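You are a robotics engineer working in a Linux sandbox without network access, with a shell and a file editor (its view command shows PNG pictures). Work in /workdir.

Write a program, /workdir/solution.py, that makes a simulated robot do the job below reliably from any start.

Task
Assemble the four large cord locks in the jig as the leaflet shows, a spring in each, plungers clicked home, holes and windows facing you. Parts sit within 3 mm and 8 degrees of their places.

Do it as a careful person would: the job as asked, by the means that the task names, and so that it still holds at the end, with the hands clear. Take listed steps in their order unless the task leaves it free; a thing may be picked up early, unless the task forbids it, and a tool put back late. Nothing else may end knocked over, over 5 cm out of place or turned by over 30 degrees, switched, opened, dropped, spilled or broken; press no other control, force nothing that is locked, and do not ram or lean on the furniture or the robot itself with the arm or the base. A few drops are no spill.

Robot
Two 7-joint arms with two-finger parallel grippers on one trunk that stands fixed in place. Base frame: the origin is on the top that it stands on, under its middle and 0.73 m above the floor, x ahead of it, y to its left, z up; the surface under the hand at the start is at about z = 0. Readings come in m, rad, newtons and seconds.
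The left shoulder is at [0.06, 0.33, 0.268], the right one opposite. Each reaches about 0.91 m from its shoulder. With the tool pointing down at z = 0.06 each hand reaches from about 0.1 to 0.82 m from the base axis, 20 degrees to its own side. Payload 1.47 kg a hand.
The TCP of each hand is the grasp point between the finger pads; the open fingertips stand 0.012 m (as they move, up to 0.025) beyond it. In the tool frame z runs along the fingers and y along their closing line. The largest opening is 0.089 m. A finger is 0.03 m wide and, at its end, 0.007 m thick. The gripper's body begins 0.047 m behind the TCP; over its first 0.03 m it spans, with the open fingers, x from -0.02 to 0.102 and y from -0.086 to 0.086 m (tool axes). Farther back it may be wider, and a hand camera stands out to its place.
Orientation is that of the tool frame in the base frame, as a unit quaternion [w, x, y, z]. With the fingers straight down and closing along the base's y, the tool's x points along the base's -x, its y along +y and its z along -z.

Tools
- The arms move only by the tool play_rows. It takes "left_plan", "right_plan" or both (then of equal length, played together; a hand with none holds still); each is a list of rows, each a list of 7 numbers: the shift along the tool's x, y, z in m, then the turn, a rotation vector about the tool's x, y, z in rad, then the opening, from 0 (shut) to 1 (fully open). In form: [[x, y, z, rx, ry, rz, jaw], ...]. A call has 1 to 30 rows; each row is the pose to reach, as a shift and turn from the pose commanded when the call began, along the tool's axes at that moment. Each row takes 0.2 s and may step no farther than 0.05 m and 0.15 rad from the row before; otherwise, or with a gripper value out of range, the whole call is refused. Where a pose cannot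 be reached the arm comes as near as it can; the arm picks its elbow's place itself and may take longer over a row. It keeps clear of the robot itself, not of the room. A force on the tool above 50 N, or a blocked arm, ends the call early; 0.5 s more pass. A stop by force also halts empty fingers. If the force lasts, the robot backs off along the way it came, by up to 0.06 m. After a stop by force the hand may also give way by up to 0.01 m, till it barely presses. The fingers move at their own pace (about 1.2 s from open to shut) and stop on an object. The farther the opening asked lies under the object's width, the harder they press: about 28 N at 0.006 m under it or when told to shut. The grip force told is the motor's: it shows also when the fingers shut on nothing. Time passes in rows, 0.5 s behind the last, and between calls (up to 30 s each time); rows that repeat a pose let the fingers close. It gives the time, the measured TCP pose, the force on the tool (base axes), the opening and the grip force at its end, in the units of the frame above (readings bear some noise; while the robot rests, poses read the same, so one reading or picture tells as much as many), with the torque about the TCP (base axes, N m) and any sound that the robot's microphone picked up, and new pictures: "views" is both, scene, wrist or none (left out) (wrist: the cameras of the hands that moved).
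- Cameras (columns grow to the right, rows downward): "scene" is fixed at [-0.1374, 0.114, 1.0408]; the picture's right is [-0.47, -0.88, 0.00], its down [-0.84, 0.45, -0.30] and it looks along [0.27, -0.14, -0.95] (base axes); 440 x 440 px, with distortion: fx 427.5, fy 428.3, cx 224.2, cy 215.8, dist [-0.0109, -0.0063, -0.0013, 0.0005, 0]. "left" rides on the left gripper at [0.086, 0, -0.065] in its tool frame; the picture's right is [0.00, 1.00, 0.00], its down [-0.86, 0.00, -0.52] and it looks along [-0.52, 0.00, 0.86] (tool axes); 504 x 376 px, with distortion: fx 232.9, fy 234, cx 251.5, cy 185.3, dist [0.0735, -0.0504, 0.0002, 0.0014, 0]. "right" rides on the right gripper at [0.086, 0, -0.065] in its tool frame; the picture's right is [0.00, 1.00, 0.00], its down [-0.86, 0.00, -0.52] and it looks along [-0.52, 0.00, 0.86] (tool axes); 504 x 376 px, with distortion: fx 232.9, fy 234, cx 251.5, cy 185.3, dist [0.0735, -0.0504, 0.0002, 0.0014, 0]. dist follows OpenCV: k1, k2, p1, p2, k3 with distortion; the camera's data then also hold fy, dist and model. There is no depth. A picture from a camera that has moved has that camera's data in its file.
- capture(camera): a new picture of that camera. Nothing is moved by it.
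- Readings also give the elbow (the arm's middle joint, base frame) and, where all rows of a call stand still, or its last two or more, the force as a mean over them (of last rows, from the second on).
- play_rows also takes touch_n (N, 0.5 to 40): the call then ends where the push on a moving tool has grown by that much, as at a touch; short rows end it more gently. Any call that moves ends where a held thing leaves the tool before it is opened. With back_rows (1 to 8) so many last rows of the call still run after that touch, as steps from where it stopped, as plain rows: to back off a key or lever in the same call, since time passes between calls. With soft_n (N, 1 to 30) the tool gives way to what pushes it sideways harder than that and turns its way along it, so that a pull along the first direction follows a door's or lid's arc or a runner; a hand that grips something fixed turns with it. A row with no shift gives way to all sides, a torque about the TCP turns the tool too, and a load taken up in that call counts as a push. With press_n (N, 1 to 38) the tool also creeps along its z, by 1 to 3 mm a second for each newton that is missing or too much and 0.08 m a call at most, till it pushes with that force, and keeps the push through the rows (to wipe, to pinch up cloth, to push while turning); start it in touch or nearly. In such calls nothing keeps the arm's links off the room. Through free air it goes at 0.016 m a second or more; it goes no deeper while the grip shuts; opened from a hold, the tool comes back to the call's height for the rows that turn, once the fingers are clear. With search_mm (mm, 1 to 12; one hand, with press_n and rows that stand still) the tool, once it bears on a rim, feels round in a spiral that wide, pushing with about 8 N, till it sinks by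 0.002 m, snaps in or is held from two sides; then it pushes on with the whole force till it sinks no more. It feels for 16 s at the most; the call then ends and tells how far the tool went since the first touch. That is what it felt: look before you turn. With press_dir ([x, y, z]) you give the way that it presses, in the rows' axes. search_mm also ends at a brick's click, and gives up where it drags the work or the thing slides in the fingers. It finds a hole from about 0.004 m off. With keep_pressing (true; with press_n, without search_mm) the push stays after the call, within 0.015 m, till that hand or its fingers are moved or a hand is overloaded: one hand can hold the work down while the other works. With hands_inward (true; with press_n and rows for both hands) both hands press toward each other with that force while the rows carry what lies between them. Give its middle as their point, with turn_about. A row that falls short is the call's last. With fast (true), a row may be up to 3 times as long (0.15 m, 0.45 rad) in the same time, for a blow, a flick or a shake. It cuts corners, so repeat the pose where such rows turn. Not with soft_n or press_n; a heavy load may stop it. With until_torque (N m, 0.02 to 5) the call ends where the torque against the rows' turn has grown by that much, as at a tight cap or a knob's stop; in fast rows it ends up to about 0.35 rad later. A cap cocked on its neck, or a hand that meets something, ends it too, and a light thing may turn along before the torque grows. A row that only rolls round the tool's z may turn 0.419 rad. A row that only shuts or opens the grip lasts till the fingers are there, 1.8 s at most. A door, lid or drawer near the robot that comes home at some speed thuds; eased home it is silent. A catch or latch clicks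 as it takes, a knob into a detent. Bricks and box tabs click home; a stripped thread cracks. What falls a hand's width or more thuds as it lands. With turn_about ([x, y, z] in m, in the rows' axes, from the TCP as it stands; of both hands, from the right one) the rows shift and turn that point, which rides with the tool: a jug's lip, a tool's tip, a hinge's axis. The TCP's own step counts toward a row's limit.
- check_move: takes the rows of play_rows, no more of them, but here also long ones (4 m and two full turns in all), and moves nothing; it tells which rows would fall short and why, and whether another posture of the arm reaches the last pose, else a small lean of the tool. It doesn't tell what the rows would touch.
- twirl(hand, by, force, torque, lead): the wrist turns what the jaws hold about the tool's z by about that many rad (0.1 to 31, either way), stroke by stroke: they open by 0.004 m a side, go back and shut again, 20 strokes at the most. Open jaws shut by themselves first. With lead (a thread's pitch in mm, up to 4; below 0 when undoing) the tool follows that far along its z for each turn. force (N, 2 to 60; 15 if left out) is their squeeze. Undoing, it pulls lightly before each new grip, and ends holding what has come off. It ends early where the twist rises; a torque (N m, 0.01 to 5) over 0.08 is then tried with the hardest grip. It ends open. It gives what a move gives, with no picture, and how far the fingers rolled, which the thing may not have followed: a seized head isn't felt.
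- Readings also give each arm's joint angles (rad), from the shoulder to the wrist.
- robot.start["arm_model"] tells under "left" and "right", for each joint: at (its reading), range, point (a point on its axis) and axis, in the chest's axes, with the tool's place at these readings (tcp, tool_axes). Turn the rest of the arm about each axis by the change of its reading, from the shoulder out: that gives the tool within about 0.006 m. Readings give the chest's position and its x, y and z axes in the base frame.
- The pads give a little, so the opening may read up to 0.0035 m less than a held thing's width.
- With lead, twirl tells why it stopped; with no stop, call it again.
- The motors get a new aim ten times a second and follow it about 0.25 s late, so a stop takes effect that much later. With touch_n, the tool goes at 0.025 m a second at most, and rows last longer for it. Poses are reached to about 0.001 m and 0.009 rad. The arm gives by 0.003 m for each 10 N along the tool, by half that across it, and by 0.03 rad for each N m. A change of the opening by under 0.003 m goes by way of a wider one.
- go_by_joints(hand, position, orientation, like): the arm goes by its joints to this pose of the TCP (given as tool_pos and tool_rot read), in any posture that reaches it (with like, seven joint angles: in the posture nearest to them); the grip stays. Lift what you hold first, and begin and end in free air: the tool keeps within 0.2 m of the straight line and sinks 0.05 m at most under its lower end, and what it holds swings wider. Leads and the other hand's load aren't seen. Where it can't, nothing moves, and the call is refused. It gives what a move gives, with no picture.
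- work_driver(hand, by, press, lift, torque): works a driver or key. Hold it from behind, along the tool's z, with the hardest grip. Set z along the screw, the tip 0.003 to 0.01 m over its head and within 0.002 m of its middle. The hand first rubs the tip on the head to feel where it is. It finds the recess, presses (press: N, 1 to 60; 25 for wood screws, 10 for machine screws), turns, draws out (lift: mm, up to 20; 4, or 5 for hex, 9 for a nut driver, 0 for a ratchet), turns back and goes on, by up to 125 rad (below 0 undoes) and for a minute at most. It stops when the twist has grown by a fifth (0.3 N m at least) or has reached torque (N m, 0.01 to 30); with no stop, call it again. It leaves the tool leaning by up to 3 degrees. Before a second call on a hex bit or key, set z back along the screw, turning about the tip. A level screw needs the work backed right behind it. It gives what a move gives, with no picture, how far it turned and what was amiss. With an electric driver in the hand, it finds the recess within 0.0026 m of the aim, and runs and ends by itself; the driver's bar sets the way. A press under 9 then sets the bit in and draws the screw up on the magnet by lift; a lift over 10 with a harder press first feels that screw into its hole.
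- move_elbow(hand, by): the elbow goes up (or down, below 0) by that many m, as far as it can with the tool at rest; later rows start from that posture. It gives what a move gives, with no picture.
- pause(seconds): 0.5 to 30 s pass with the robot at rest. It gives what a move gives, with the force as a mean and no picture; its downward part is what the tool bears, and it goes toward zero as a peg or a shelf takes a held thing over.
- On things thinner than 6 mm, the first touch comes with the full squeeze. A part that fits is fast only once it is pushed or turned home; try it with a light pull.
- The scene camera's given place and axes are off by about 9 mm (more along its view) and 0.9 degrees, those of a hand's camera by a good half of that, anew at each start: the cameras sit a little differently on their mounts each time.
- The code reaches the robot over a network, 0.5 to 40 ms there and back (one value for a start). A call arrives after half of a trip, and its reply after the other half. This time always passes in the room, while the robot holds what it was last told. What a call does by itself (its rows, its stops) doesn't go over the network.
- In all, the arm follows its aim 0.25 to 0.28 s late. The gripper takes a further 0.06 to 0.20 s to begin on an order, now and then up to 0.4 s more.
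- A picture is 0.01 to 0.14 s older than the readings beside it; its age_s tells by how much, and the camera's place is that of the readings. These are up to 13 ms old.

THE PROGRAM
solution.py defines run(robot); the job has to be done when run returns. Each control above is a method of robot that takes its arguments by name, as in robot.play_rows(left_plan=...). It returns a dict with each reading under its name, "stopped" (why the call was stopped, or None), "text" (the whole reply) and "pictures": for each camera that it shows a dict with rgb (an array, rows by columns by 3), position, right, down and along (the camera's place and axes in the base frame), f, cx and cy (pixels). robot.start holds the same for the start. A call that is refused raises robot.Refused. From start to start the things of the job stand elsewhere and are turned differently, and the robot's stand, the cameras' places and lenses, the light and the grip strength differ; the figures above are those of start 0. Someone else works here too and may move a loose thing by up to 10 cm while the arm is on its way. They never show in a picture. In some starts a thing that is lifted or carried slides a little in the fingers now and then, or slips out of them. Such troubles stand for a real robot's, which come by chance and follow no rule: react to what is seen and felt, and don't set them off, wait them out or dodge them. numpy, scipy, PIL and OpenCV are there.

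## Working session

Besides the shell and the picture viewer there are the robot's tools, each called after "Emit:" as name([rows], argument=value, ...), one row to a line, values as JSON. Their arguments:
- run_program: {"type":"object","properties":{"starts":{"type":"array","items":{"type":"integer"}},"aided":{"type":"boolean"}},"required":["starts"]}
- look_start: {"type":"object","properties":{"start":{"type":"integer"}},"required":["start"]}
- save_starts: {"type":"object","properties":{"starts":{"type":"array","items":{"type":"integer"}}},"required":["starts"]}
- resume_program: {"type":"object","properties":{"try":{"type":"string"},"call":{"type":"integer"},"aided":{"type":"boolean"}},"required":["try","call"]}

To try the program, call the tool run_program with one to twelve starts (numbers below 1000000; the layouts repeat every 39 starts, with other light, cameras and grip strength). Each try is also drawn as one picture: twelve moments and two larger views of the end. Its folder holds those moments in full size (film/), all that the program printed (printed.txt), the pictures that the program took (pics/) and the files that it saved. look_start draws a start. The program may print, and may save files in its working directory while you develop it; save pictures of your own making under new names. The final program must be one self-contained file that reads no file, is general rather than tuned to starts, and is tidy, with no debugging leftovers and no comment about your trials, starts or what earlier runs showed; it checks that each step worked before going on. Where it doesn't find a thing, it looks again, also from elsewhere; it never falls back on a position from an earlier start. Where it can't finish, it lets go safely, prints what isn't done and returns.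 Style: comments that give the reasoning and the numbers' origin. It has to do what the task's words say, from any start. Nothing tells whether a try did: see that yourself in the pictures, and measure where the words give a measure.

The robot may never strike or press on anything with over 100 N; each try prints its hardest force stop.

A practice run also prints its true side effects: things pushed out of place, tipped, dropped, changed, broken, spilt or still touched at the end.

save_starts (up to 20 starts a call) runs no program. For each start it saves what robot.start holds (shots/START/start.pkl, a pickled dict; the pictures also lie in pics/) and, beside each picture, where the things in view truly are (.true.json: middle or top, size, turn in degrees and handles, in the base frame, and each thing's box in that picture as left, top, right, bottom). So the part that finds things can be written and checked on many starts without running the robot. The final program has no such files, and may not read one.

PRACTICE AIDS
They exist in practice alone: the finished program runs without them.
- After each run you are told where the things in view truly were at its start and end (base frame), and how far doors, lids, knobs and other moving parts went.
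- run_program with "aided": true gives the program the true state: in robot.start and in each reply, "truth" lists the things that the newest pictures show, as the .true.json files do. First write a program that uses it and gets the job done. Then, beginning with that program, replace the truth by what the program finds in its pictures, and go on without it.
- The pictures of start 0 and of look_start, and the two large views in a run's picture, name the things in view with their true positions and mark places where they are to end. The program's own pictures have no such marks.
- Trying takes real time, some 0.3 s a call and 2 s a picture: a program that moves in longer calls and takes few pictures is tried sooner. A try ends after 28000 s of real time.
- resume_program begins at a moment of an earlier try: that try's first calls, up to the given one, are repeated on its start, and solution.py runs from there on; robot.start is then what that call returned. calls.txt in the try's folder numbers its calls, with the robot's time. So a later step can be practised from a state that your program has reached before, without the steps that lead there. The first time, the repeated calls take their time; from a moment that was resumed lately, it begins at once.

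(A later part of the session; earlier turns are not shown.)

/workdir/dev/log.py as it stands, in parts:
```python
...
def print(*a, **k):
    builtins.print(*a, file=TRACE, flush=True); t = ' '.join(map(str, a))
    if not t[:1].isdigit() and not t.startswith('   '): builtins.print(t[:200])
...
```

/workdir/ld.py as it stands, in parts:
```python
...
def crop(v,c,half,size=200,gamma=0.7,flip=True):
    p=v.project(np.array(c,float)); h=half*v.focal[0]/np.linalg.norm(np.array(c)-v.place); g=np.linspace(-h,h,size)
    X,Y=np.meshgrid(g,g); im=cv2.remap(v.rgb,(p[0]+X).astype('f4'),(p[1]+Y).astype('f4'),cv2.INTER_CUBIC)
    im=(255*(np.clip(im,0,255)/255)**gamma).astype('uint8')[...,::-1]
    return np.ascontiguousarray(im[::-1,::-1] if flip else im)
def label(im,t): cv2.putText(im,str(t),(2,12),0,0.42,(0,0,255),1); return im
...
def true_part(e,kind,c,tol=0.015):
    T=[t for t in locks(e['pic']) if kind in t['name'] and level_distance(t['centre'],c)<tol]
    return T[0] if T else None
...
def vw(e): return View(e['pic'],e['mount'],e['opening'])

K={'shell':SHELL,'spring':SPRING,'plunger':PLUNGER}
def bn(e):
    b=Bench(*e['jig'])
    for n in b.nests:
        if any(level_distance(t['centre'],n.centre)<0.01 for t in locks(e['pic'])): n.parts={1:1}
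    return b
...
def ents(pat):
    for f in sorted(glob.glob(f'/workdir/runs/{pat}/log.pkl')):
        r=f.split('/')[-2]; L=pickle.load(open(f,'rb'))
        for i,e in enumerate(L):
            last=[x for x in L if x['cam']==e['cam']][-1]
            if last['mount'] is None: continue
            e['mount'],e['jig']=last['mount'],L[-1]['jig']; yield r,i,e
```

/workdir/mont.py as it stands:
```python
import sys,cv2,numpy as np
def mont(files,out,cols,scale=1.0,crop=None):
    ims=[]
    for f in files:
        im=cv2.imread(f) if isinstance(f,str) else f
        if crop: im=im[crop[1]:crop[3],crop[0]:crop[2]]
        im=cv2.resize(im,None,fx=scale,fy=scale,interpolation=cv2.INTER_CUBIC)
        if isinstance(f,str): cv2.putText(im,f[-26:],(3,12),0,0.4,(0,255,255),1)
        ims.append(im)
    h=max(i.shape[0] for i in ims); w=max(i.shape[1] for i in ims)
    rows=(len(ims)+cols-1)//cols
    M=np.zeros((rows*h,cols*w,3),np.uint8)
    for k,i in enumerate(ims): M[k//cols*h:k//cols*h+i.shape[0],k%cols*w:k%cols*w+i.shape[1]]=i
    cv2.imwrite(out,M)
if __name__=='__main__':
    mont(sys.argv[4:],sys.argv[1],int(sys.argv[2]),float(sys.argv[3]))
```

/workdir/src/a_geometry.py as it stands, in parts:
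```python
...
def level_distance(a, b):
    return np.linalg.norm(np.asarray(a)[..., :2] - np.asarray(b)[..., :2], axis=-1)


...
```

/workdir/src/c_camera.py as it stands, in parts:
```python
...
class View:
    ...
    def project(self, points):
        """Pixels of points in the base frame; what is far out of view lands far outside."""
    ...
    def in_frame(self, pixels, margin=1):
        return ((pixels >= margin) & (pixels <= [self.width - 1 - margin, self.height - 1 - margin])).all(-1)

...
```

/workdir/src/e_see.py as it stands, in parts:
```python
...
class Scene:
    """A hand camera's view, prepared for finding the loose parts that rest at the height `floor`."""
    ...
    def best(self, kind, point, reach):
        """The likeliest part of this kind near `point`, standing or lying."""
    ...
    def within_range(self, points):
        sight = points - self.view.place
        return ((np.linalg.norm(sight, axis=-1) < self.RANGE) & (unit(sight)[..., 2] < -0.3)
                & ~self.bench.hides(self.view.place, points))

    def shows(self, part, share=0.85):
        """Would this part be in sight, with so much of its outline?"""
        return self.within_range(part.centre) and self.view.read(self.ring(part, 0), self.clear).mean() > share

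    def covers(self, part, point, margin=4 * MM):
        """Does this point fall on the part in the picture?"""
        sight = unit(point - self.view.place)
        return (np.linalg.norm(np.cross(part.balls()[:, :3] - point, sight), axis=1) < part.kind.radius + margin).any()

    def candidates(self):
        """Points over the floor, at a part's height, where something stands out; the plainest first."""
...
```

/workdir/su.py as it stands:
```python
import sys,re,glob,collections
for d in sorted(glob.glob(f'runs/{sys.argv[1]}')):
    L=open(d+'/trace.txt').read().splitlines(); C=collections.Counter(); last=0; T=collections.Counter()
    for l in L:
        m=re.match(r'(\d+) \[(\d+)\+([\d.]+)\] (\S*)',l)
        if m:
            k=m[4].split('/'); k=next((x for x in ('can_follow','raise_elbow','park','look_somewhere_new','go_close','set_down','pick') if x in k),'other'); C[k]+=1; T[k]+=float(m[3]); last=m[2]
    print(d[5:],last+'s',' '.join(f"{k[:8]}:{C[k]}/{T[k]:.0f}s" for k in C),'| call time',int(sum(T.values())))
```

Emit:
run_program(starts=[52,54,60,63,64,65,66,67], aided=true)

```text
start 52: the program ran to its end; ended at 569 s after 236 calls; force stops 0; side effects: none; picture: runs/020_start52/film.png
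truly, at the start (base frame, m): large lock shell middle [0.305, 0.669, 0.011], turned -66.0 degrees; large lock shell middle [0.244, 0.651, 0.011], turned -147.0 degrees; large lock shell middle [0.216, 0.775, 0.011], turned -165.0 degrees; large lock shell middle [0.411, 0.73, 0.011], turned -156.0 degrees; large lock plunger middle [0.167, 0.228, 0.01], turned 112.0 degrees; large lock plunger middle [0.068, 0.172, 0.01], turned -13.0 degrees; large lock plunger middle [0.222, 0.28, 0.01], turned 116.0 degrees; large lock plunger middle [0.321, 0.189, 0.01], turned 25.0 degrees; cord spool middle [0.505, 0.045, 0.038], turned -52.0 degrees; blue buckle body middle [0.326, 0.007, 0.006], turned -84.0 degrees; black buckle body middle [0.244, 0.008, 0.007], turned -82.0 degrees; cord spool middle [0.565, 0.12, 0.038], turned -104.0 degrees; yellow buckle body middle [0.244, 0.08, 0.006], turned -104.0 degrees; cord spool middle [0.525, 0.2, 0.038], turned -160.0 degrees; buckle leaflet middle [0.504, -0.23, 0.133], turned -90.0 degrees; green buckle body middle [0.163, 0.083, 0.006], turned -95.0 degrees
truly, at the end (base frame, m): large lock shell middle [0.216, 0.545, 0.026], turned -91.0 degrees; large lock shell middle [0.215, 0.495, 0.026], turned -90.0 degrees; large lock shell middle [0.215, 0.444, 0.026], turned 87.0 degrees; lock spring middle [0.214, 0.395, 0.024], turned 152.0 degrees; large lock shell middle [0.214, 0.395, 0.026], turned 93.0 degrees; large lock plunger middle [0.167, 0.228, 0.01], turned 112.0 degrees; large lock plunger middle [0.068, 0.172, 0.01], turned -13.0 degrees; large lock plunger middle [0.222, 0.28, 0.01], turned 116.0 degrees; large lock plunger middle [0.321, 0.189, 0.01], turned 25.0 degrees; cord lock leaflet middle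 [0.485, 0.467, 0.133], turned -89.0 degrees; spring block middle [0.31, 0.47, 0.006], turned -90.0 degrees; stock carton middle [0.535, 0.753, 0.147], turned -85.0 degrees; stock carton middle [0.535, 0.747, 0.105], turned -89.0 degrees; stock carton middle [0.535, 0.753, 0.063], turned -93.0 degrees; stock carton middle [0.535, 0.747, 0.021], turned -88.0 degrees
Setback: shell 1 cannot be looked into.
Setback: shell 1 cannot be looked into.
Setback: shell 1 cannot be looked into.
Setback: shell 1 cannot be looked into.
Setback: shell 1 cannot be looked into.
Setback: shell 1 cannot be looked into.
Setback: shell 1 cannot be looked into.
Setback: shell 1 cannot be looked into.
Setback: shell 2 cannot be looked into.
Setback: shell 2 cannot be looked into.
Setback: shell 2 cannot be looked into.
Setback: shell 2 cannot be looked into.
Setback: shell 2 cannot be looked into.
Setback: shell 2 cannot be looked into.
Setback: shell 2 cannot be looked into.
Setback: shell 3 cannot be looked into.
Setback: shell 3 cannot be looked into.
Setback: shell 3 cannot be looked into.
Setback: shell 3 cannot be looked into.
Setback: shell 3 cannot be looked into.
Setback: shell 3 cannot be looked into.
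Setback: shell 3 cannot be looked into.
Setback: shell 3 cannot be looked into.
Setback: shell 4 cannot be looked into.
Setback: shell 4 cannot be looked into.
Setback: shell 4 cannot be looked into.
Setback: shell 4 cannot be looked into.
Setback: shell 4 cannot be looked into.
Setback: shell 4 cannot be looked into.
Setback: shell 4 cannot be looked into.
Not done: the spring of lock 1.
Not done: the spring of lock 2.
Not done: the spring of lock 3.
Not done: the spring of lock 4.
Not done: the plunger of lock 1.
Not done: the plunger of lock 2.
Not done: the plunger of lock 3.
Not done: the plunger of lock 4.

start 54: the program ran to its end; ended at 1508 s after 519 calls; force stops 0; side effects: none; picture: runs/020_start54/film.png
truly, at the start (base frame, m): large lock shell middle [0.18, 0.403, 0.011], turned 119.0 degrees; large lock shell middle [0.206, 0.315, 0.011], turned -121.0 degrees; lock spring middle [0.207, 0.455, 0.007], turned 124.0 degrees; large lock shell middle [0.088, 0.413, 0.011], turned 140.0 degrees; lock spring middle [0.227, 0.405, 0.007], turned 144.0 degrees; large lock shell middle [0.365, 0.576, 0.011], turned -40.0 degrees; large lock plunger middle [0.317, 0.327, 0.01], turned 112.0 degrees; large lock plunger middle [0.282, 0.152, 0.01], turned -114.0 degrees; large lock plunger middle [0.356, 0.506, 0.01], turned -73.0 degrees; large lock plunger middle [0.182, 0.256, 0.01], turned 26.0 degrees; cord spool middle [0.555, -0.055, 0.038], turned -52.0 degrees; cord spool middle [0.575, 0.1, 0.038], turned -160.0 degrees; cord spool middle [0.615, 0.02, 0.038], turned -104.0 degrees; blue buckle body middle [0.376, -0.093, 0.006], turned -84.0 degrees; yellow buckle body middle [0.294, -0.02, 0.006], turned -104.0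 degrees; black buckle body middle [0.294, -0.092, 0.007], turned -82.0 degrees
truly, at the end (base frame, m): large lock shell middle [0.265, 0.443, 0.026], turned 90.0 degrees; lock spring middle [0.2, 0.149, 0.007], turned 53.0 degrees; large lock shell middle [0.266, 0.394, 0.026], turned -89.0 degrees; lock spring middle [0.207, 0.455, 0.007], turned 124.0 degrees; large lock shell middle [0.088, 0.413, 0.011], turned 140.0 degrees; lock spring middle [0.227, 0.405, 0.007], turned 144.0 degrees; large lock shell middle [0.365, 0.576, 0.011], turned -40.0 degrees; lock spring middle [0.229, 0.08, 0.007], turned 68.0 degrees; large lock plunger middle [0.317, 0.327, 0.01], turned 112.0 degrees; large lock plunger middle [0.282, 0.152, 0.01], turned -114.0 degrees; large lock plunger middle [0.356, 0.506, 0.01], turned -73.0 degrees; large lock plunger middle [0.182, 0.256, 0.01], turned 26.0 degrees; green buckle body middle [0.213, -0.017, 0.006], turned -95.0 degrees; yellow buckle body middle [0.294, -0.02, 0.006], turned -104.0 degrees; red buckle body middle [0.203, -0.092, 0.006], turned -80.0 degrees; black buckle body middle [0.294, -0.092, 0.007], turned -82.0 degrees
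Setback: the left arm was stopped on its way.
Setback: the left arm was stopped on its way.
WATCHDOG

start 60: the program ran to its end; ended at 1498 s after 580 calls; force stops 0; side effects: none; picture: runs/020_start60/film.png
truly, at the start (base frame, m): large lock shell middle [0.326, 0.422, 0.011], turned -18.0 degrees; lock spring middle [0.302, 0.293, 0.003], turned -137.0 degrees; large lock shell middle [0.279, 0.517, 0.011], turned -37.0 degrees; large lock shell middle [0.25, 0.586, 0.011], turned 169.0 degrees; lock spring middle [0.297, 0.084, 0.007], turned 92.0 degrees; large lock shell middle [0.413, 0.623, 0.011], turned -140.0 degrees; lock spring middle [0.317, 0.135, 0.007], turned 10.0 degrees; large lock plunger middle [0.194, 0.384, 0.01], turned 94.0 degrees; large lock plunger middle [0.402, 0.307, 0.01], turned 32.0 degrees; large lock plunger middle [0.203, 0.312, 0.01], turned 77.0 degrees; large lock plunger middle [0.219, 0.144, 0.01], turned 63.0 degrees; cord spool middle [0.575, 0.05, 0.038], turned -160.0 degrees; yellow buckle body middle [0.294, -0.07, 0.006], turned -104.0 degrees; cord spool middle [0.555, -0.105, 0.038], turned -52.0 degrees; blue buckle body middle [0.376, -0.143, 0.006], turned -84.0 degrees; cord spool middle [0.615, -0.03, 0.038], turned -104.0 degrees
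truly, at the end (base frame, m): large lock shell middle [0.266, 0.395, 0.026], turned -90.0 degrees; large lock shell middle [0.265, 0.346, 0.026], turned -91.0 degrees; large lock shell middle [0.266, 0.296, 0.026], turned 91.0 degrees; large lock shell middle [0.267, 0.245, 0.026], turned 90.0 degrees; large lock plunger middle [0.194, 0.384, 0.01], turned 94.0 degrees; large lock plunger middle [0.402, 0.307, 0.01], turned 32.0 degrees; large lock plunger middle [0.203, 0.312, 0.01], turned 77.0 degrees; large lock plunger middle [0.219, 0.144, 0.01], turned 63.0 degrees; yellow buckle body middle [0.294, -0.07, 0.006], turned -104.0 degrees; green buckle body middle [0.213, -0.067, 0.006], turned -95.0 degrees; black buckle body middle [0.294, -0.142, 0.007], turned -82.0 degrees; red buckle body middle [0.203, -0.142, 0.006], turned -80.0 degrees; blue buckle body middle [0.376, -0.143, 0.006], turned -84.0 degrees; cord spool middle [0.575, 0.05, 0.038], turned -160.0 degrees; buckle leaflet middle [0.554, -0.38, 0.133], turned -90.0 degrees; spring block middle [0.36, 0.32, 0.006], turned -90.0 degrees
Setback: shell 1 cannot be looked into.
Setback: shell 1 cannot be looked into.
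Setback: shell 1 cannot be looked into.
Setback: shell 1 cannot be looked into.
Setback: shell 1 cannot be looked into.
Setback: shell 1 cannot be looked into.
Setback: shell 1 cannot be looked into.
Setback: shell 1 cannot be looked into.
Setback: shell 2 cannot be looked into.
Setback: shell 2 cannot be looked into.
Setback: shell 2 cannot be looked into.
Setback: shell 2 cannot be looked into.
Setback: shell 2 cannot be looked into.
Setback: shell 2 cannot be looked into.
Setback: shell 2 cannot be looked into.
Setback: shell 3 cannot be looked into.
Setback: shell 3 cannot be looked into.
Setback: shell 3 cannot be looked into.
Setback: shell 3 cannot be looked into.
Setback: shell 3 cannot be looked into.
Setback: shell 3 cannot be looked into.
Setback: shell 3 cannot be looked into.
Setback: shell 3 cannot be looked into.
WATCHDOG

start 63: the program ran to its end; ended at 492 s after 198 calls; force stops 0; side effects: none; picture: runs/020_start63/film.png
truly, at the start (base frame, m): large lock shell middle [0.245, 0.386, 0.011], turned -89.0 degrees; large lock shell middle [0.4, 0.568, 0.011], turned 138.0 degrees; large lock shell middle [0.441, 0.482, 0.011], turned 122.0 degrees; lock spring middle [0.403, 0.254, 0.007], turned -41.0 degrees; large lock shell middle [0.165, 0.561, 0.011], turned -87.0 degrees; large lock plunger middle [0.431, 0.118, 0.01], turned 122.0 degrees; large lock plunger middle [0.31, 0.171, 0.01], turned -13.0 degrees; large lock plunger middle [0.158, 0.328, 0.01], turned -133.0 degrees; large lock plunger middle [0.275, 0.287, 0.01], turned -44.0 degrees; cord spool middle [0.605, -0.055, 0.038], turned -52.0 degrees; yellow buckle body middle [0.344, -0.02, 0.006], turned -104.0 degrees; cord spool middle [0.625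, 0.1, 0.038], turned -160.0 degrees; blue buckle body middle [0.426, -0.093, 0.006], turned -84.0 degrees; cord spool middle [0.665, 0.02, 0.038], turned -104.0 degrees; black buckle body middle [0.344, -0.092, 0.007], turned -82.0 degrees; green buckle body middle [0.263, -0.017, 0.006], turned -95.0 degrees
truly, at the end (base frame, m): large lock shell middle [0.315, 0.446, 0.026], turned -89.0 degrees; large lock shell middle [0.315, 0.395, 0.026], turned 89.0 degrees; lock spring middle [0.216, 0.591, 0.007], turned -50.0 degrees; large lock shell middle [0.315, 0.344, 0.026], turned 127.0 degrees; large lock shell middle [0.315, 0.295, 0.026], turned -90.0 degrees; lock spring middle [0.315, 0.295, 0.024], turned 87.0 degrees; large lock plunger middle [0.431, 0.118, 0.01], turned 122.0 degrees; large lock plunger middle [0.31, 0.171, 0.01], turned -13.0 degrees; large lock plunger middle [0.158, 0.328, 0.01], turned -133.0 degrees; large lock plunger middle [0.275, 0.287, 0.01], turned -44.0 degrees; spring block middle [0.41, 0.37, 0.006], turned -90.0 degrees; stock carton middle [0.635, 0.653, 0.147], turned -85.0 degrees; stock carton middle [0.635, 0.647, 0.105], turned -89.0 degrees; cord lock leaflet middle [0.604, 0.37, 0.133], turned -90.0 degrees
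Setback: the black shell is not where it was.
The shell in nest 3 does not sit right; taking it out again.
Setback: the black shell cannot be gripped where it is.
The shell in nest 3 does not sit right; taking it out again.
Setback: the black shell cannot be gripped where it is.
The shell in nest 3 does not sit right; taking it out again.
Setback: the black shell cannot be gripped where it is.
The shell in nest 3 does not sit right; taking it out again.
Setback: the black shell cannot be gripped where it is.
The shell in nest 3 does not sit right; taking it out again.
Setback: the black shell cannot be gripped where it is.
The shell in nest 3 does not sit right; taking it out again.
Setback: the black shell cannot be gripped where it is.
The shell in nest 3 does not sit right; taking it out again.
Setback: the black shell cannot be gripped where it is.
Setback: shell 1 cannot be looked into.
Setback: shell 1 cannot be looked into.
Setback: shell 1 cannot be looked into.
Setback: shell 1 cannot be looked into.
Setback: shell 1 cannot be looked into.
Setback: shell 1 cannot be looked into.
Setback: shell 1 cannot be looked into.
Setback: shell 1 cannot be looked into.
Setback: shell 2 cannot be looked into.
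Setback: shell 2 cannot be looked into.
Setback: shell 2 cannot be looked into.
Setback: shell 2 cannot be looked into.
Setback: shell 2 cannot be looked into.
Setback: shell 2 cannot be looked into.
Setback: shell 2 cannot be looked into.
Setback: shell 4 cannot be looked into.
Setback: shell 4 cannot be looked into.
Setback: shell 4 cannot be looked into.
Setback: shell 4 cannot be looked into.
Setback: shell 4 cannot be looked into.
Setback: shell 4 cannot be looked into.
Setback: shell 4 cannot be looked into.
Setback: shell 4 cannot be looked into.
Not done: the shell of lock 3.
Not done: the spring of lock 1.
Not done: the spring of lock 2.
Not done: the spring of lock 3.
Not done: the spring of lock 4.
Not done: the plunger of lock 1.
Not done: the plunger of lock 2.
Not done: the plunger of lock 3.
Not done: the plunger of lock 4.

start 64: the program ran to its end; ended at 687 s after 273 calls; force stops 0; side effects: none; picture: runs/020_start64/film.png
truly, at the start (base frame, m): large lock shell middle [0.215, 0.434, 0.011], turned 32.0 degrees; lock spring middle [0.192, 0.554, 0.007], turned -79.0 degrees; large lock shell middle [0.318, 0.541, 0.011], turned -54.0 degrees; lock spring middle [0.233, 0.314, 0.007], turned -23.0 degrees; large lock shell middle [0.127, 0.712, 0.011], turned 128.0 degrees; lock spring middle [0.321, 0.364, 0.007], turned -136.0 degrees; large lock shell middle [0.288, 0.642, 0.011], turned 163.0 degrees; lock spring middle [0.291, 0.233, 0.007], turned -105.0 degrees; large lock plunger middle [0.338, 0.314, 0.01], turned 179.0 degrees; large lock plunger middle [0.285, 0.108, 0.01], turned 0.0 degrees; large lock plunger middle [0.14, 0.543, 0.01], turned -30.0 degrees; large lock plunger middle [0.233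, 0.179, 0.01], turned 64.0 degrees; blue buckle body middle [0.376, -0.043, 0.006], turned -84.0 degrees; yellow buckle body middle [0.294, 0.03, 0.006], turned -104.0 degrees; cord spool middle [0.555, -0.005, 0.038], turned -52.0 degrees; black buckle body middle [0.294, -0.042, 0.007], turned -82.0 degrees
truly, at the end (base frame, m): large lock shell middle [0.265, 0.495, 0.026], turned -89.0 degrees; large lock shell middle [0.265, 0.445, 0.026], turned -91.0 degrees; large lock shell middle [0.264, 0.396, 0.026], turned -90.0 degrees; large lock shell middle [0.264, 0.346, 0.026], turned 91.0 degrees; lock spring middle [0.264, 0.346, 0.024], turned -111.0 degrees; large lock plunger middle [0.338, 0.314, 0.01], turned 179.0 degrees; large lock plunger middle [0.285, 0.108, 0.01], turned 0.0 degrees; large lock plunger middle [0.14, 0.543, 0.01], turned -30.0 degrees; large lock plunger middle [0.233, 0.179, 0.01], turned 64.0 degrees; spring block middle [0.36, 0.42, 0.006], turned -90.0 degrees; cord lock leaflet middle [0.547, 0.427, 0.133], turned -91.0 degrees
Setback: the fingers got no proper hold of the steel spring.
Setback: shell 1 cannot be looked into.
Setback: shell 1 cannot be looked into.
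Setback: shell 1 cannot be looked into.
Setback: shell 1 cannot be looked into.
Setback: shell 1 cannot be looked into.
Setback: shell 1 cannot be looked into.
Setback: shell 1 cannot be looked into.
Setback: shell 2 cannot be looked into.
Setback: shell 2 cannot be looked into.
Setback: shell 2 cannot be looked into.
Setback: shell 2 cannot be looked into.
Setback: shell 2 cannot be looked into.
Setback: shell 2 cannot be looked into.
Setback: shell 2 cannot be looked into.
Setback: shell 3 cannot be looked into.
Setback: shell 3 cannot be looked into.
Setback: shell 3 cannot be looked into.
Setback: shell 3 cannot be looked into.
Setback: shell 3 cannot be looked into.
Setback: shell 3 cannot be looked into.
Setback: shell 3 cannot be looked into.
Setback: shell 3 cannot be looked into.
Setback: the steel spring slipped out of the fingers.
Setback: shell 4 cannot be looked into.
Setback: shell 4 cannot be looked into.
Setback: shell 4 cannot be looked into.
Setback: shell 4 cannot be looked into.
Setback: shell 4 cannot be looked into.
Setback: shell 4 cannot be looked into.
Not done: the spring of lock 1.
Not done: the spring of lock 2.
Not done: the spring of lock 3.
Not done: the spring of lock 4.
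Not done: the plunger of lock 1.
Not done: the plunger of lock 2.
Not done: the plunger of lock 3.
Not done: the plunger of lock 4.

start 65: the program ran to its end; ended at 1472 s after 577 calls; force stops 0; side effects: none; picture: runs/020_start65/film.png
truly, at the start (base frame, m): large lock shell middle [0.25, 0.522, 0.011], turned -102.0 degrees; large lock shell middle [0.339, 0.652, 0.011], turned -24.0 degrees; lock spring middle [0.275, 0.223, 0.007], turned 115.0 degrees; large lock shell middle [0.173, 0.522, 0.011], turned -15.0 degrees; large lock shell middle [0.413, 0.658, 0.011], turned 116.0 degrees; large lock plunger middle [0.119, 0.4, 0.01], turned -49.0 degrees; large lock plunger middle [0.3, 0.172, 0.01], turned -47.0 degrees; large lock plunger middle [0.351, 0.378, 0.01], turned -83.0 degrees; large lock plunger middle [0.36, 0.194, 0.01], turned 87.0 degrees; yellow buckle body middle [0.344, 0.08, 0.006], turned -104.0 degrees; black buckle body middle [0.344, 0.008, 0.007], turned -82.0 degrees; blue buckle body middle [0.426, 0.007, 0.006], turned -84.0 degrees; green buckle body middle [0.263, 0.083, 0.006], turned -95.0 degrees; red buckle body middle [0.253, 0.008, 0.006], turned -80.0 degrees; cord spool middle [0.605, 0.045, 0.038], turned -52.0 degrees; cord spool middle [0.625, 0.2, 0.038], turned -160.0 degrees
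truly, at the end (base frame, m): large lock shell middle [0.316, 0.545, 0.026], turned 90.0 degrees; large lock shell middle [0.375, 0.609, 0.011], turned -24.0 degrees; large lock shell middle [0.173, 0.522, 0.011], turned -15.0 degrees; lock spring middle [0.394, 0.711, 0.007], turned -23.0 degrees; large lock shell middle [0.315, 0.495, 0.026], turned 88.0 degrees; large lock plunger middle [0.119, 0.4, 0.01], turned -49.0 degrees; large lock plunger middle [0.351, 0.378, 0.01], turned -83.0 degrees; spring block middle [0.41, 0.47, 0.006], turned -90.0 degrees; cord lock leaflet middle [0.567, 0.461, 0.133], turned -90.0 degrees; cord spool middle [0.625, 0.2, 0.038], turned -160.0 degrees; stock carton middle [0.635, 0.747, 0.021], turned -88.0 degrees; stock carton middle [0.635, 0.747, 0.105], turned -89.0 degrees; stock carton middle [0.635, 0.753, 0.063], turned -93.0 degrees; stock carton middle [0.635, 0.753, 0.147], turned -85.0 degrees; yellow buckle body middle [0.344, 0.08, 0.006], turned -104.0 degrees; cord spool middle [0.665, 0.12, 0.038], turned -104.0 degrees
Setback: the left arm was stopped on its way.
WATCHDOG

start 66: the program ran to its end; ended at 1451 s after 538 calls; force stops 0; side effects: none; picture: runs/020_start66/film.png
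truly, at the start (base frame, m): large lock shell middle [0.421, 0.439, 0.011], turned -25.0 degrees; lock spring middle [0.157, 0.089, 0.007], turned 54.0 degrees; large lock shell middle [0.392, 0.261, 0.011], turned -17.0 degrees; lock spring middle [0.379, -0.011, 0.007], turned 61.0 degrees; large lock shell middle [0.137, 0.196, 0.011], turned 14.0 degrees; lock spring middle [0.391, -0.075, 0.007], turned -90.0 degrees; large lock shell middle [0.209, 0.246, 0.011], turned -127.0 degrees; lock spring middle [0.389, 0.367, 0.007], turned -4.0 degrees; large lock plunger middle [0.222, -0.038, 0.01], turned -121.0 degrees; large lock plunger middle [0.279, 0.263, 0.01], turned 118.0 degrees; large lock plunger middle [0.327, -0.099, 0.01], turned 96.0 degrees; large lock plunger middle [0.264, -0.047, 0.01], turned 34.0 degrees; stock carton middle [0.635, 0.403, 0.147], turned -85.0 degrees; spring block middle [0.41, 0.12, 0.006], turned -90.0 degrees; cord lock leaflet middle [0.604, 0.12, 0.133], turned -90.0 degrees; stock carton middle [0.635, 0.397, 0.105], turned -89.0 degrees
truly, at the end (base frame, m): large lock shell middle [0.316, 0.195, 0.026], turned -90.0 degrees; large lock shell middle [0.314, 0.046, 0.026], turned -93.0 degrees; large lock shell middle [0.194, 0.1, 0.011], turned -5.0 degrees; lock spring middle [0.314, 0.046, 0.024], turned -107.0 degrees; large lock shell middle [0.315, 0.143, 0.026], turned -90.0 degrees; lock spring middle [0.389, 0.367, 0.007], turned -4.0 degrees; large lock plunger middle [0.222, -0.038, 0.01], turned -121.0 degrees; large lock plunger middle [0.279, 0.263, 0.01], turned 118.0 degrees; large lock plunger middle [0.327, -0.099, 0.01], turned 96.0 degrees; large lock plunger middle [0.264, -0.047,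 0.01], turned 34.0 degrees; red buckle body middle [0.253, -0.342, 0.006], turned -80.0 degrees; black buckle body middle [0.344, -0.342, 0.007], turned -82.0 degrees; buckle leaflet middle [0.604, -0.58, 0.133], turned -90.0 degrees; blue buckle body middle [0.426, -0.343, 0.006], turned -84.0 degrees; stock carton middle [0.635, 0.403, 0.147], turned -85.0 degrees; green buckle body middle [0.263, -0.267, 0.006], turned -95.0 degrees
Setback: no black shell is to be seen.
Setback: the beige shell is not where it was.
Setback: shell 1 cannot be looked into.
Setback: shell 1 cannot be looked into.
Setback: shell 1 cannot be looked into.
Setback: shell 1 cannot be looked into.
Setback: shell 1 cannot be looked into.
Setback: shell 1 cannot be looked into.
Setback: shell 1 cannot be looked into.
Setback: shell 1 cannot be looked into.
Setback: shell 2 cannot be looked into.
Setback: shell 2 cannot be looked into.
Setback: shell 2 cannot be looked into.
Setback: shell 2 cannot be looked into.
Setback: shell 2 cannot be looked into.
Setback: shell 2 cannot be looked into.
Setback: shell 2 cannot be looked into.
Setback: shell 4 cannot be looked into.
Setback: shell 4 cannot be looked into.
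Setback: shell 4 cannot be looked into.
Setback: shell 4 cannot be looked into.
Setback: shell 4 cannot be looked into.
Setback: shell 4 cannot be looked into.
Setback: shell 4 cannot be looked into.
Setback: shell 4 cannot be looked into.
Not done: the shell of lock 3.
Not done: the spring of lock 1.
Not done: the spring of lock 2.
Not done: the spring of lock 3.
Not done: the spring of lock 4.
Not done: the plunger of lock 1.
Not done: the plunger of lock 2.
Not done: the plunger of lock 3.
Not done: the plunger of lock 4.

start 67: the program ran to its end; ended at 1462 s after 537 calls; force stops 0; side effects: none; picture: runs/020_start67/film.png
truly, at the start (base frame, m): large lock shell middle [0.44, 0.263, 0.011], turned 158.0 degrees; large lock shell middle [0.166, 0.284, 0.011], turned 107.0 degrees; lock spring middle [0.35, 0.105, 0.007], turned 167.0 degrees; large lock shell middle [0.119, 0.195, 0.011], turned 115.0 degrees; large lock shell middle [0.188, 0.21, 0.011], turned -124.0 degrees; lock spring middle [0.184, -0.09, 0.007], turned -167.0 degrees; large lock plunger middle [0.123, -0.06, 0.01], turned 11.0 degrees; large lock plunger middle [0.241, 0.14, 0.01], turned -53.0 degrees; large lock plunger middle [0.211, 0.058, 0.01], turned -173.0 degrees; large lock plunger middle [0.321, -0.095, 0.01], turned 46.0 degrees; stock carton middle [0.635, 0.403, 0.147], turned -85.0 degrees; stock carton middle [0.635, 0.397, 0.105], turned -89.0 degrees; stock carton middle [0.635, 0.403, 0.063], turned -93.0 degrees; cord lock leaflet middle [0.585, 0.125, 0.133], turned -91.0 degrees; stock carton middle [0.635, 0.397, 0.021], turned -88.0 degrees; spring block middle [0.41, 0.12, 0.006], turned -90.0 degrees
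truly, at the end (base frame, m): large lock shell middle [0.314, 0.195, 0.026], turned 92.0 degrees; large lock shell middle [0.119, 0.195, 0.011], turned 115.0 degrees; lock spring middle [0.184, -0.09, 0.007], turned -167.0 degrees; large lock plunger middle [0.123, -0.06, 0.01], turned 11.0 degrees; large lock plunger middle [0.241, 0.14, 0.01], turned -53.0 degrees; large lock plunger middle [0.211, 0.058, 0.01], turned -173.0 degrees; large lock plunger middle [0.321, -0.095, 0.01], turned 46.0 degrees; green buckle body middle [0.263, -0.267, 0.006], turned -95.0 degrees; yellow buckle body middle [0.344, -0.27, 0.006], turned -104.0 degrees; red buckle body middle [0.253, -0.342, 0.006], turned -80.0 degrees; black buckle body middle [0.344, -0.342, 0.007], turned -82.0 degrees; blue buckle body middle [0.426, -0.343, 0.006], turned -84.0 degrees; buckle leaflet middle [0.604, -0.58, 0.133], turned -90.0 degrees; cord spool middle [0.625, -0.15, 0.038], turned -160.0 degrees
The shell in nest 2 does not sit right; taking it out again.
Setback: there is no shell in nest 2.
Setback: no black shell is to be seen.
Setback: shell 1 cannot be looked into.
Setback: shell 1 cannot be looked into.
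Setback: shell 1 cannot be looked into.
Setback: shell 1 cannot be looked into.
Setback: shell 1 cannot be looked into.
Setback: shell 1 cannot be looked into.
Setback: shell 1 cannot be looked into.
Setback: shell 1 cannot be looked into.
WATCHDOG
```

```bash
cd /workdir && python su.py '020_*' | cut -c1-220; python ev.py 020_start54 0 260 | cut -c1-1500
```

```text
020_start52 917s park:3/13s other:44/182s raise_el:24/63s look_som:20/110s go_close:23/134s pick:41/139s can_foll:6/10s set_down:8/35s | call time 686
020_start54 2393s park:6/32s other:14/63s raise_el:94/286s can_foll:10/48s go_close:69/373s look_som:122/649s pick:16/58s set_down:8/32s | call time 1541
020_start60 2393s park:10/49s other:37/159s raise_el:116/343s go_close:65/380s pick:28/100s look_som:108/598s can_foll:37/41s | call time 1670
020_start63 775s park:2/9s other:45/171s raise_el:10/26s go_close:25/133s pick:34/120s look_som:15/86s set_down:4/15s | call time 560
020_start64 1104s park:2/9s other:45/201s raise_el:25/75s go_close:31/187s look_som:23/107s pick:54/190s set_down:12/50s | call time 819
020_start65 2394s park:7/34s other:15/66s raise_el:118/345s go_close:89/521s pick:8/27s look_som:100/528s can_foll:60/55s | call time 1576
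020_start66 2329s park:8/40s other:34/137s look_som:121/659s raise_el:84/236s go_close:55/309s pick:33/126s set_down:8/30s can_foll:14/28s | call time 1566
020_start67 2391s park:9/45s raise_el:76/226s other:29/116s go_close:69/403s pick:32/118s look_som:109/601s set_down:12/45s can_foll:14/28s | call time 1581
P E E X X c blsh(177.1,400.7)b14.8 sl E sl E sl E sl sl E sl E sl E sl E sl sl sl sl E sl sl E sl E sl sl E E blsh(178.,401.)b12.1 67:GRIP(l184,406,29,-152,25  o 0.0268 g 8.7) E 73:DOWN(l213,552,29,-172,25)
 E c blsh(204.7,549.5)b11.0 c blsh(206.9,548.3)b13.6 blsh(205.8,550.)b14.5 83:GRIP(l207,550,32,-173,0  o 0.0267 g 8.0) E 89:TAKE_TURN(l265,444,50,-180,0)
 c blsh(264.2,442.3)b15.4 c blsh(264.7,440.8)b10.2 c besh(204.8,313.4)b8.6 X c besh(204.1,315.6)b8.8 103:GRIP(l216,316,30,180,15  o 0.0267 g 8.6) 108:DOWN(l332,215,30,-150,15)
 c besh(321.2,209.6)b6.9 besh(323.8,210.2)b8.9 115:GRIP(l326,211,33,-180,0  o 0.0267 g 8.3) 120:TAKE_TURN(l267,395,50,-179,0)
 c besh(265.4,392.5)b9.0 E c besh(363.9,574.1)b10.5 c blpl(354.,503.5)b12.7 c stsp(205.5,453.5)b6.9 c blpl(314.2,324.3)b5.9 c bepl(180.2,254.)b4.3T c stsp(199.7,148.3)b6.6 c bepl(280.4,149.7)b8.8 c stsp(227.6,78.6)b4.4 c stsp(226.6,406.1)b2.8 c NO c NO c besh(363.6,573.3)b11.5 c NO c c NO c NO c c NO c NO sl sl E sl sl sl E sl sl E sl E sl sl E sl sl sl sl sl sl E sl E sl E sl E sl sl E sl E sl sl sl sl sl E sl sl sl E sl E sl sl sl sl E sl P sr sr E X P P c c stsp(226.3,404.6)b2.5 E c NO E
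```

```bash
cd /workdir && cat > why.py <<'E'
# why was a part not sighted?  why.py RUN kind x y
from ld import *
run,kind=sys.argv[1:3]; c=np.array([float(sys.argv[3]),float(sys.argv[4]),K[kind].height/2]); ims=[]; o=[]
for r,i,e in ents(run):
    v=vw(e); b=bn(e); p=v.project(c)
    if v.in_frame(p,5) and np.linalg.norm(v.place-c)<0.3 and true_part(e,kind,c) and len(ims)<14:
        for n in b.nests: n.parts={}
        sc=Scene(v,b); q=sc.best(K[kind],c,.006); cand=sc.candidates(); k=[j for j,x in enumerate(cand) if sc.covers(q,x)]
        o.append(f"#{i} {e['tag'][-9:]} d{np.linalg.norm(v.place-c)*1000:.0f} b{q.belief:.1f} {q.colour} off{level_distance(q.centre,c)*1000:.0f} shows{int(sc.shows(q))}{int(sc.within_range(c))} cand{k[:2]}")
        ims.append(label(crop(v,c,.04,150),i))
print('\n'.join(o))
while len(ims)%7: ims.append(0*ims[0])
cv2.imwrite('v/a.png',np.vstack([np.hstack(ims[i:i+7]) for i in range(0,len(ims),7)]))
E
python why.py 020_start54 shell 0.088 0.413; cp v/a.png v/b.png; python why.py 020_start67 shell 0.119 0.195; python -c "
import cv2,numpy as np; cv2.imwrite('v/a.png',np.vstack([cv2.imread('v/b.png'),cv2.imread('v/a.png')]))"
```

```text
#0 ocate_jig d265 b7.2 beige off1 shows01 cand[6, 10]
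#4 /go_close d172 b8.4 black off4 shows00 cand[4]
#5 where_new d261 b8.5 black off1 shows11 cand[2, 8]
#12 where_new d255 b11.7 black off2 shows11 cand[0, 3]
#18 where_new d227 b12.5 black off1 shows11 cand[0, 2]
#21 ick/hover d227 b-inf None off12 shows01 cand[9]
#22 /go_close d251 b7.5 black off3 shows00 cand[]
#23 /go_close d250 b8.4 black off4 shows00 cand[]
#24 ick/hover d277 b-inf None off1 shows01 cand[]
#25 ring_over d294 b-2.1 black off3 shows01 cand[]
#26 /go_close d295 b7.7 black off2 shows11 cand[10]
#29 /go_close d263 b6.5 black off4 shows00 cand[5]
#30 ick/hover d276 b-inf None off16 shows01 cand[10]
#33 ring_over d296 b5.4 black off2 shows11 cand[7]
#0 ocate_jig d284 b7.3 beige off2 shows01 cand[1, 7]
#7 /go_close d272 b2.2 black off4 shows00 cand[]
#8 where_new d260 b8.8 beige off1 shows11 cand[2, 16]
#9 /go_close d135 b7.8 beige off5 shows01 cand[5]
#15 where_new d218 b7.6 beige off0 shows11 cand[0, 5]
#22 where_new d265 b9.1 beige off0 shows11 cand[0, 9]
#25 ick/hover d184 b-inf None off4 shows01 cand[5, 7]
#26 /go_close d180 b7.9 beige off5 shows00 cand[]
#27 ick/hover d217 b3.0 beige off3 shows01 cand[0, 4]
#29 /go_close d278 b7.7 beige off3 shows11 cand[0, 3]
#32 /go_close d278 b6.5 beige off3 shows11 cand[0, 3]
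#35 ick/hover d251 b-inf None off21 shows01 cand[]
#37 /go_close d278 b6.1 beige off3 shows11 cand[0, 2]
#39 where_new d259 b9.5 beige off1 shows11 cand[0, 11]
```

View /workdir/v/a.png

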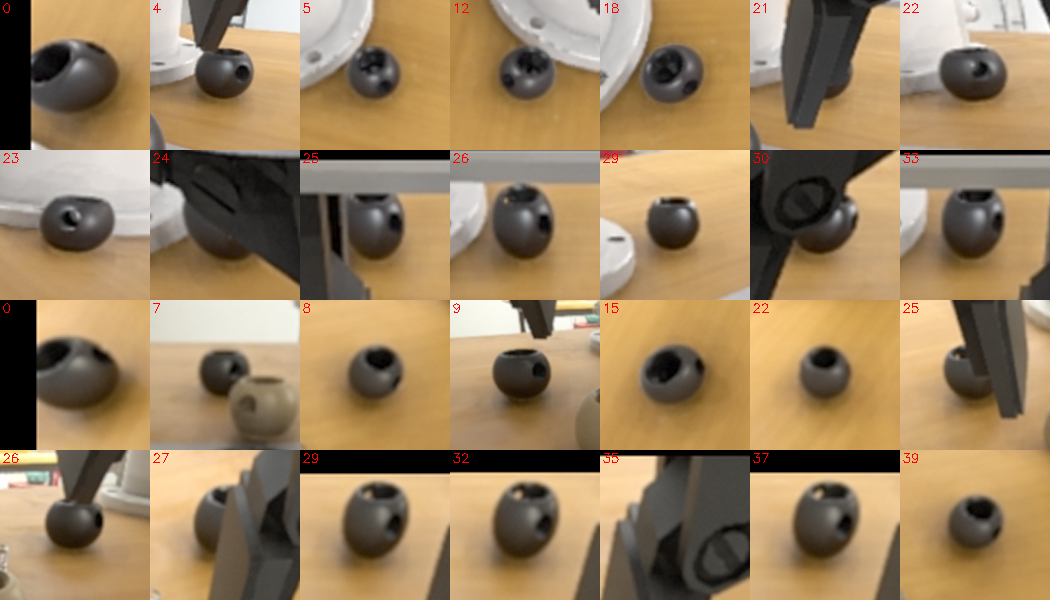

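```bash
cd /workdir; wc -l src/*.py; ls dev
```

```text
    92 src/a_geometry.py
    75 src/b_shapes.py
   109 src/c_camera.py
    49 src/d_outline.py
   102 src/d_part.py
    65 src/d_vision.py
    60 src/d_zcal.py
   150 src/e_bench.py
   229 src/e_see.py
    95 src/e_study.py
    41 src/e_tell.py
   190 src/f_arm.py
    92 src/g_move.py
   194 src/h_find.py
   187 src/i_handle.py
   190 src/j_job.py
  1920 total
ed.py
log.py
opt.py
x_drop.py
x_provoke.py
x_rock.py
x_rock2.py
```

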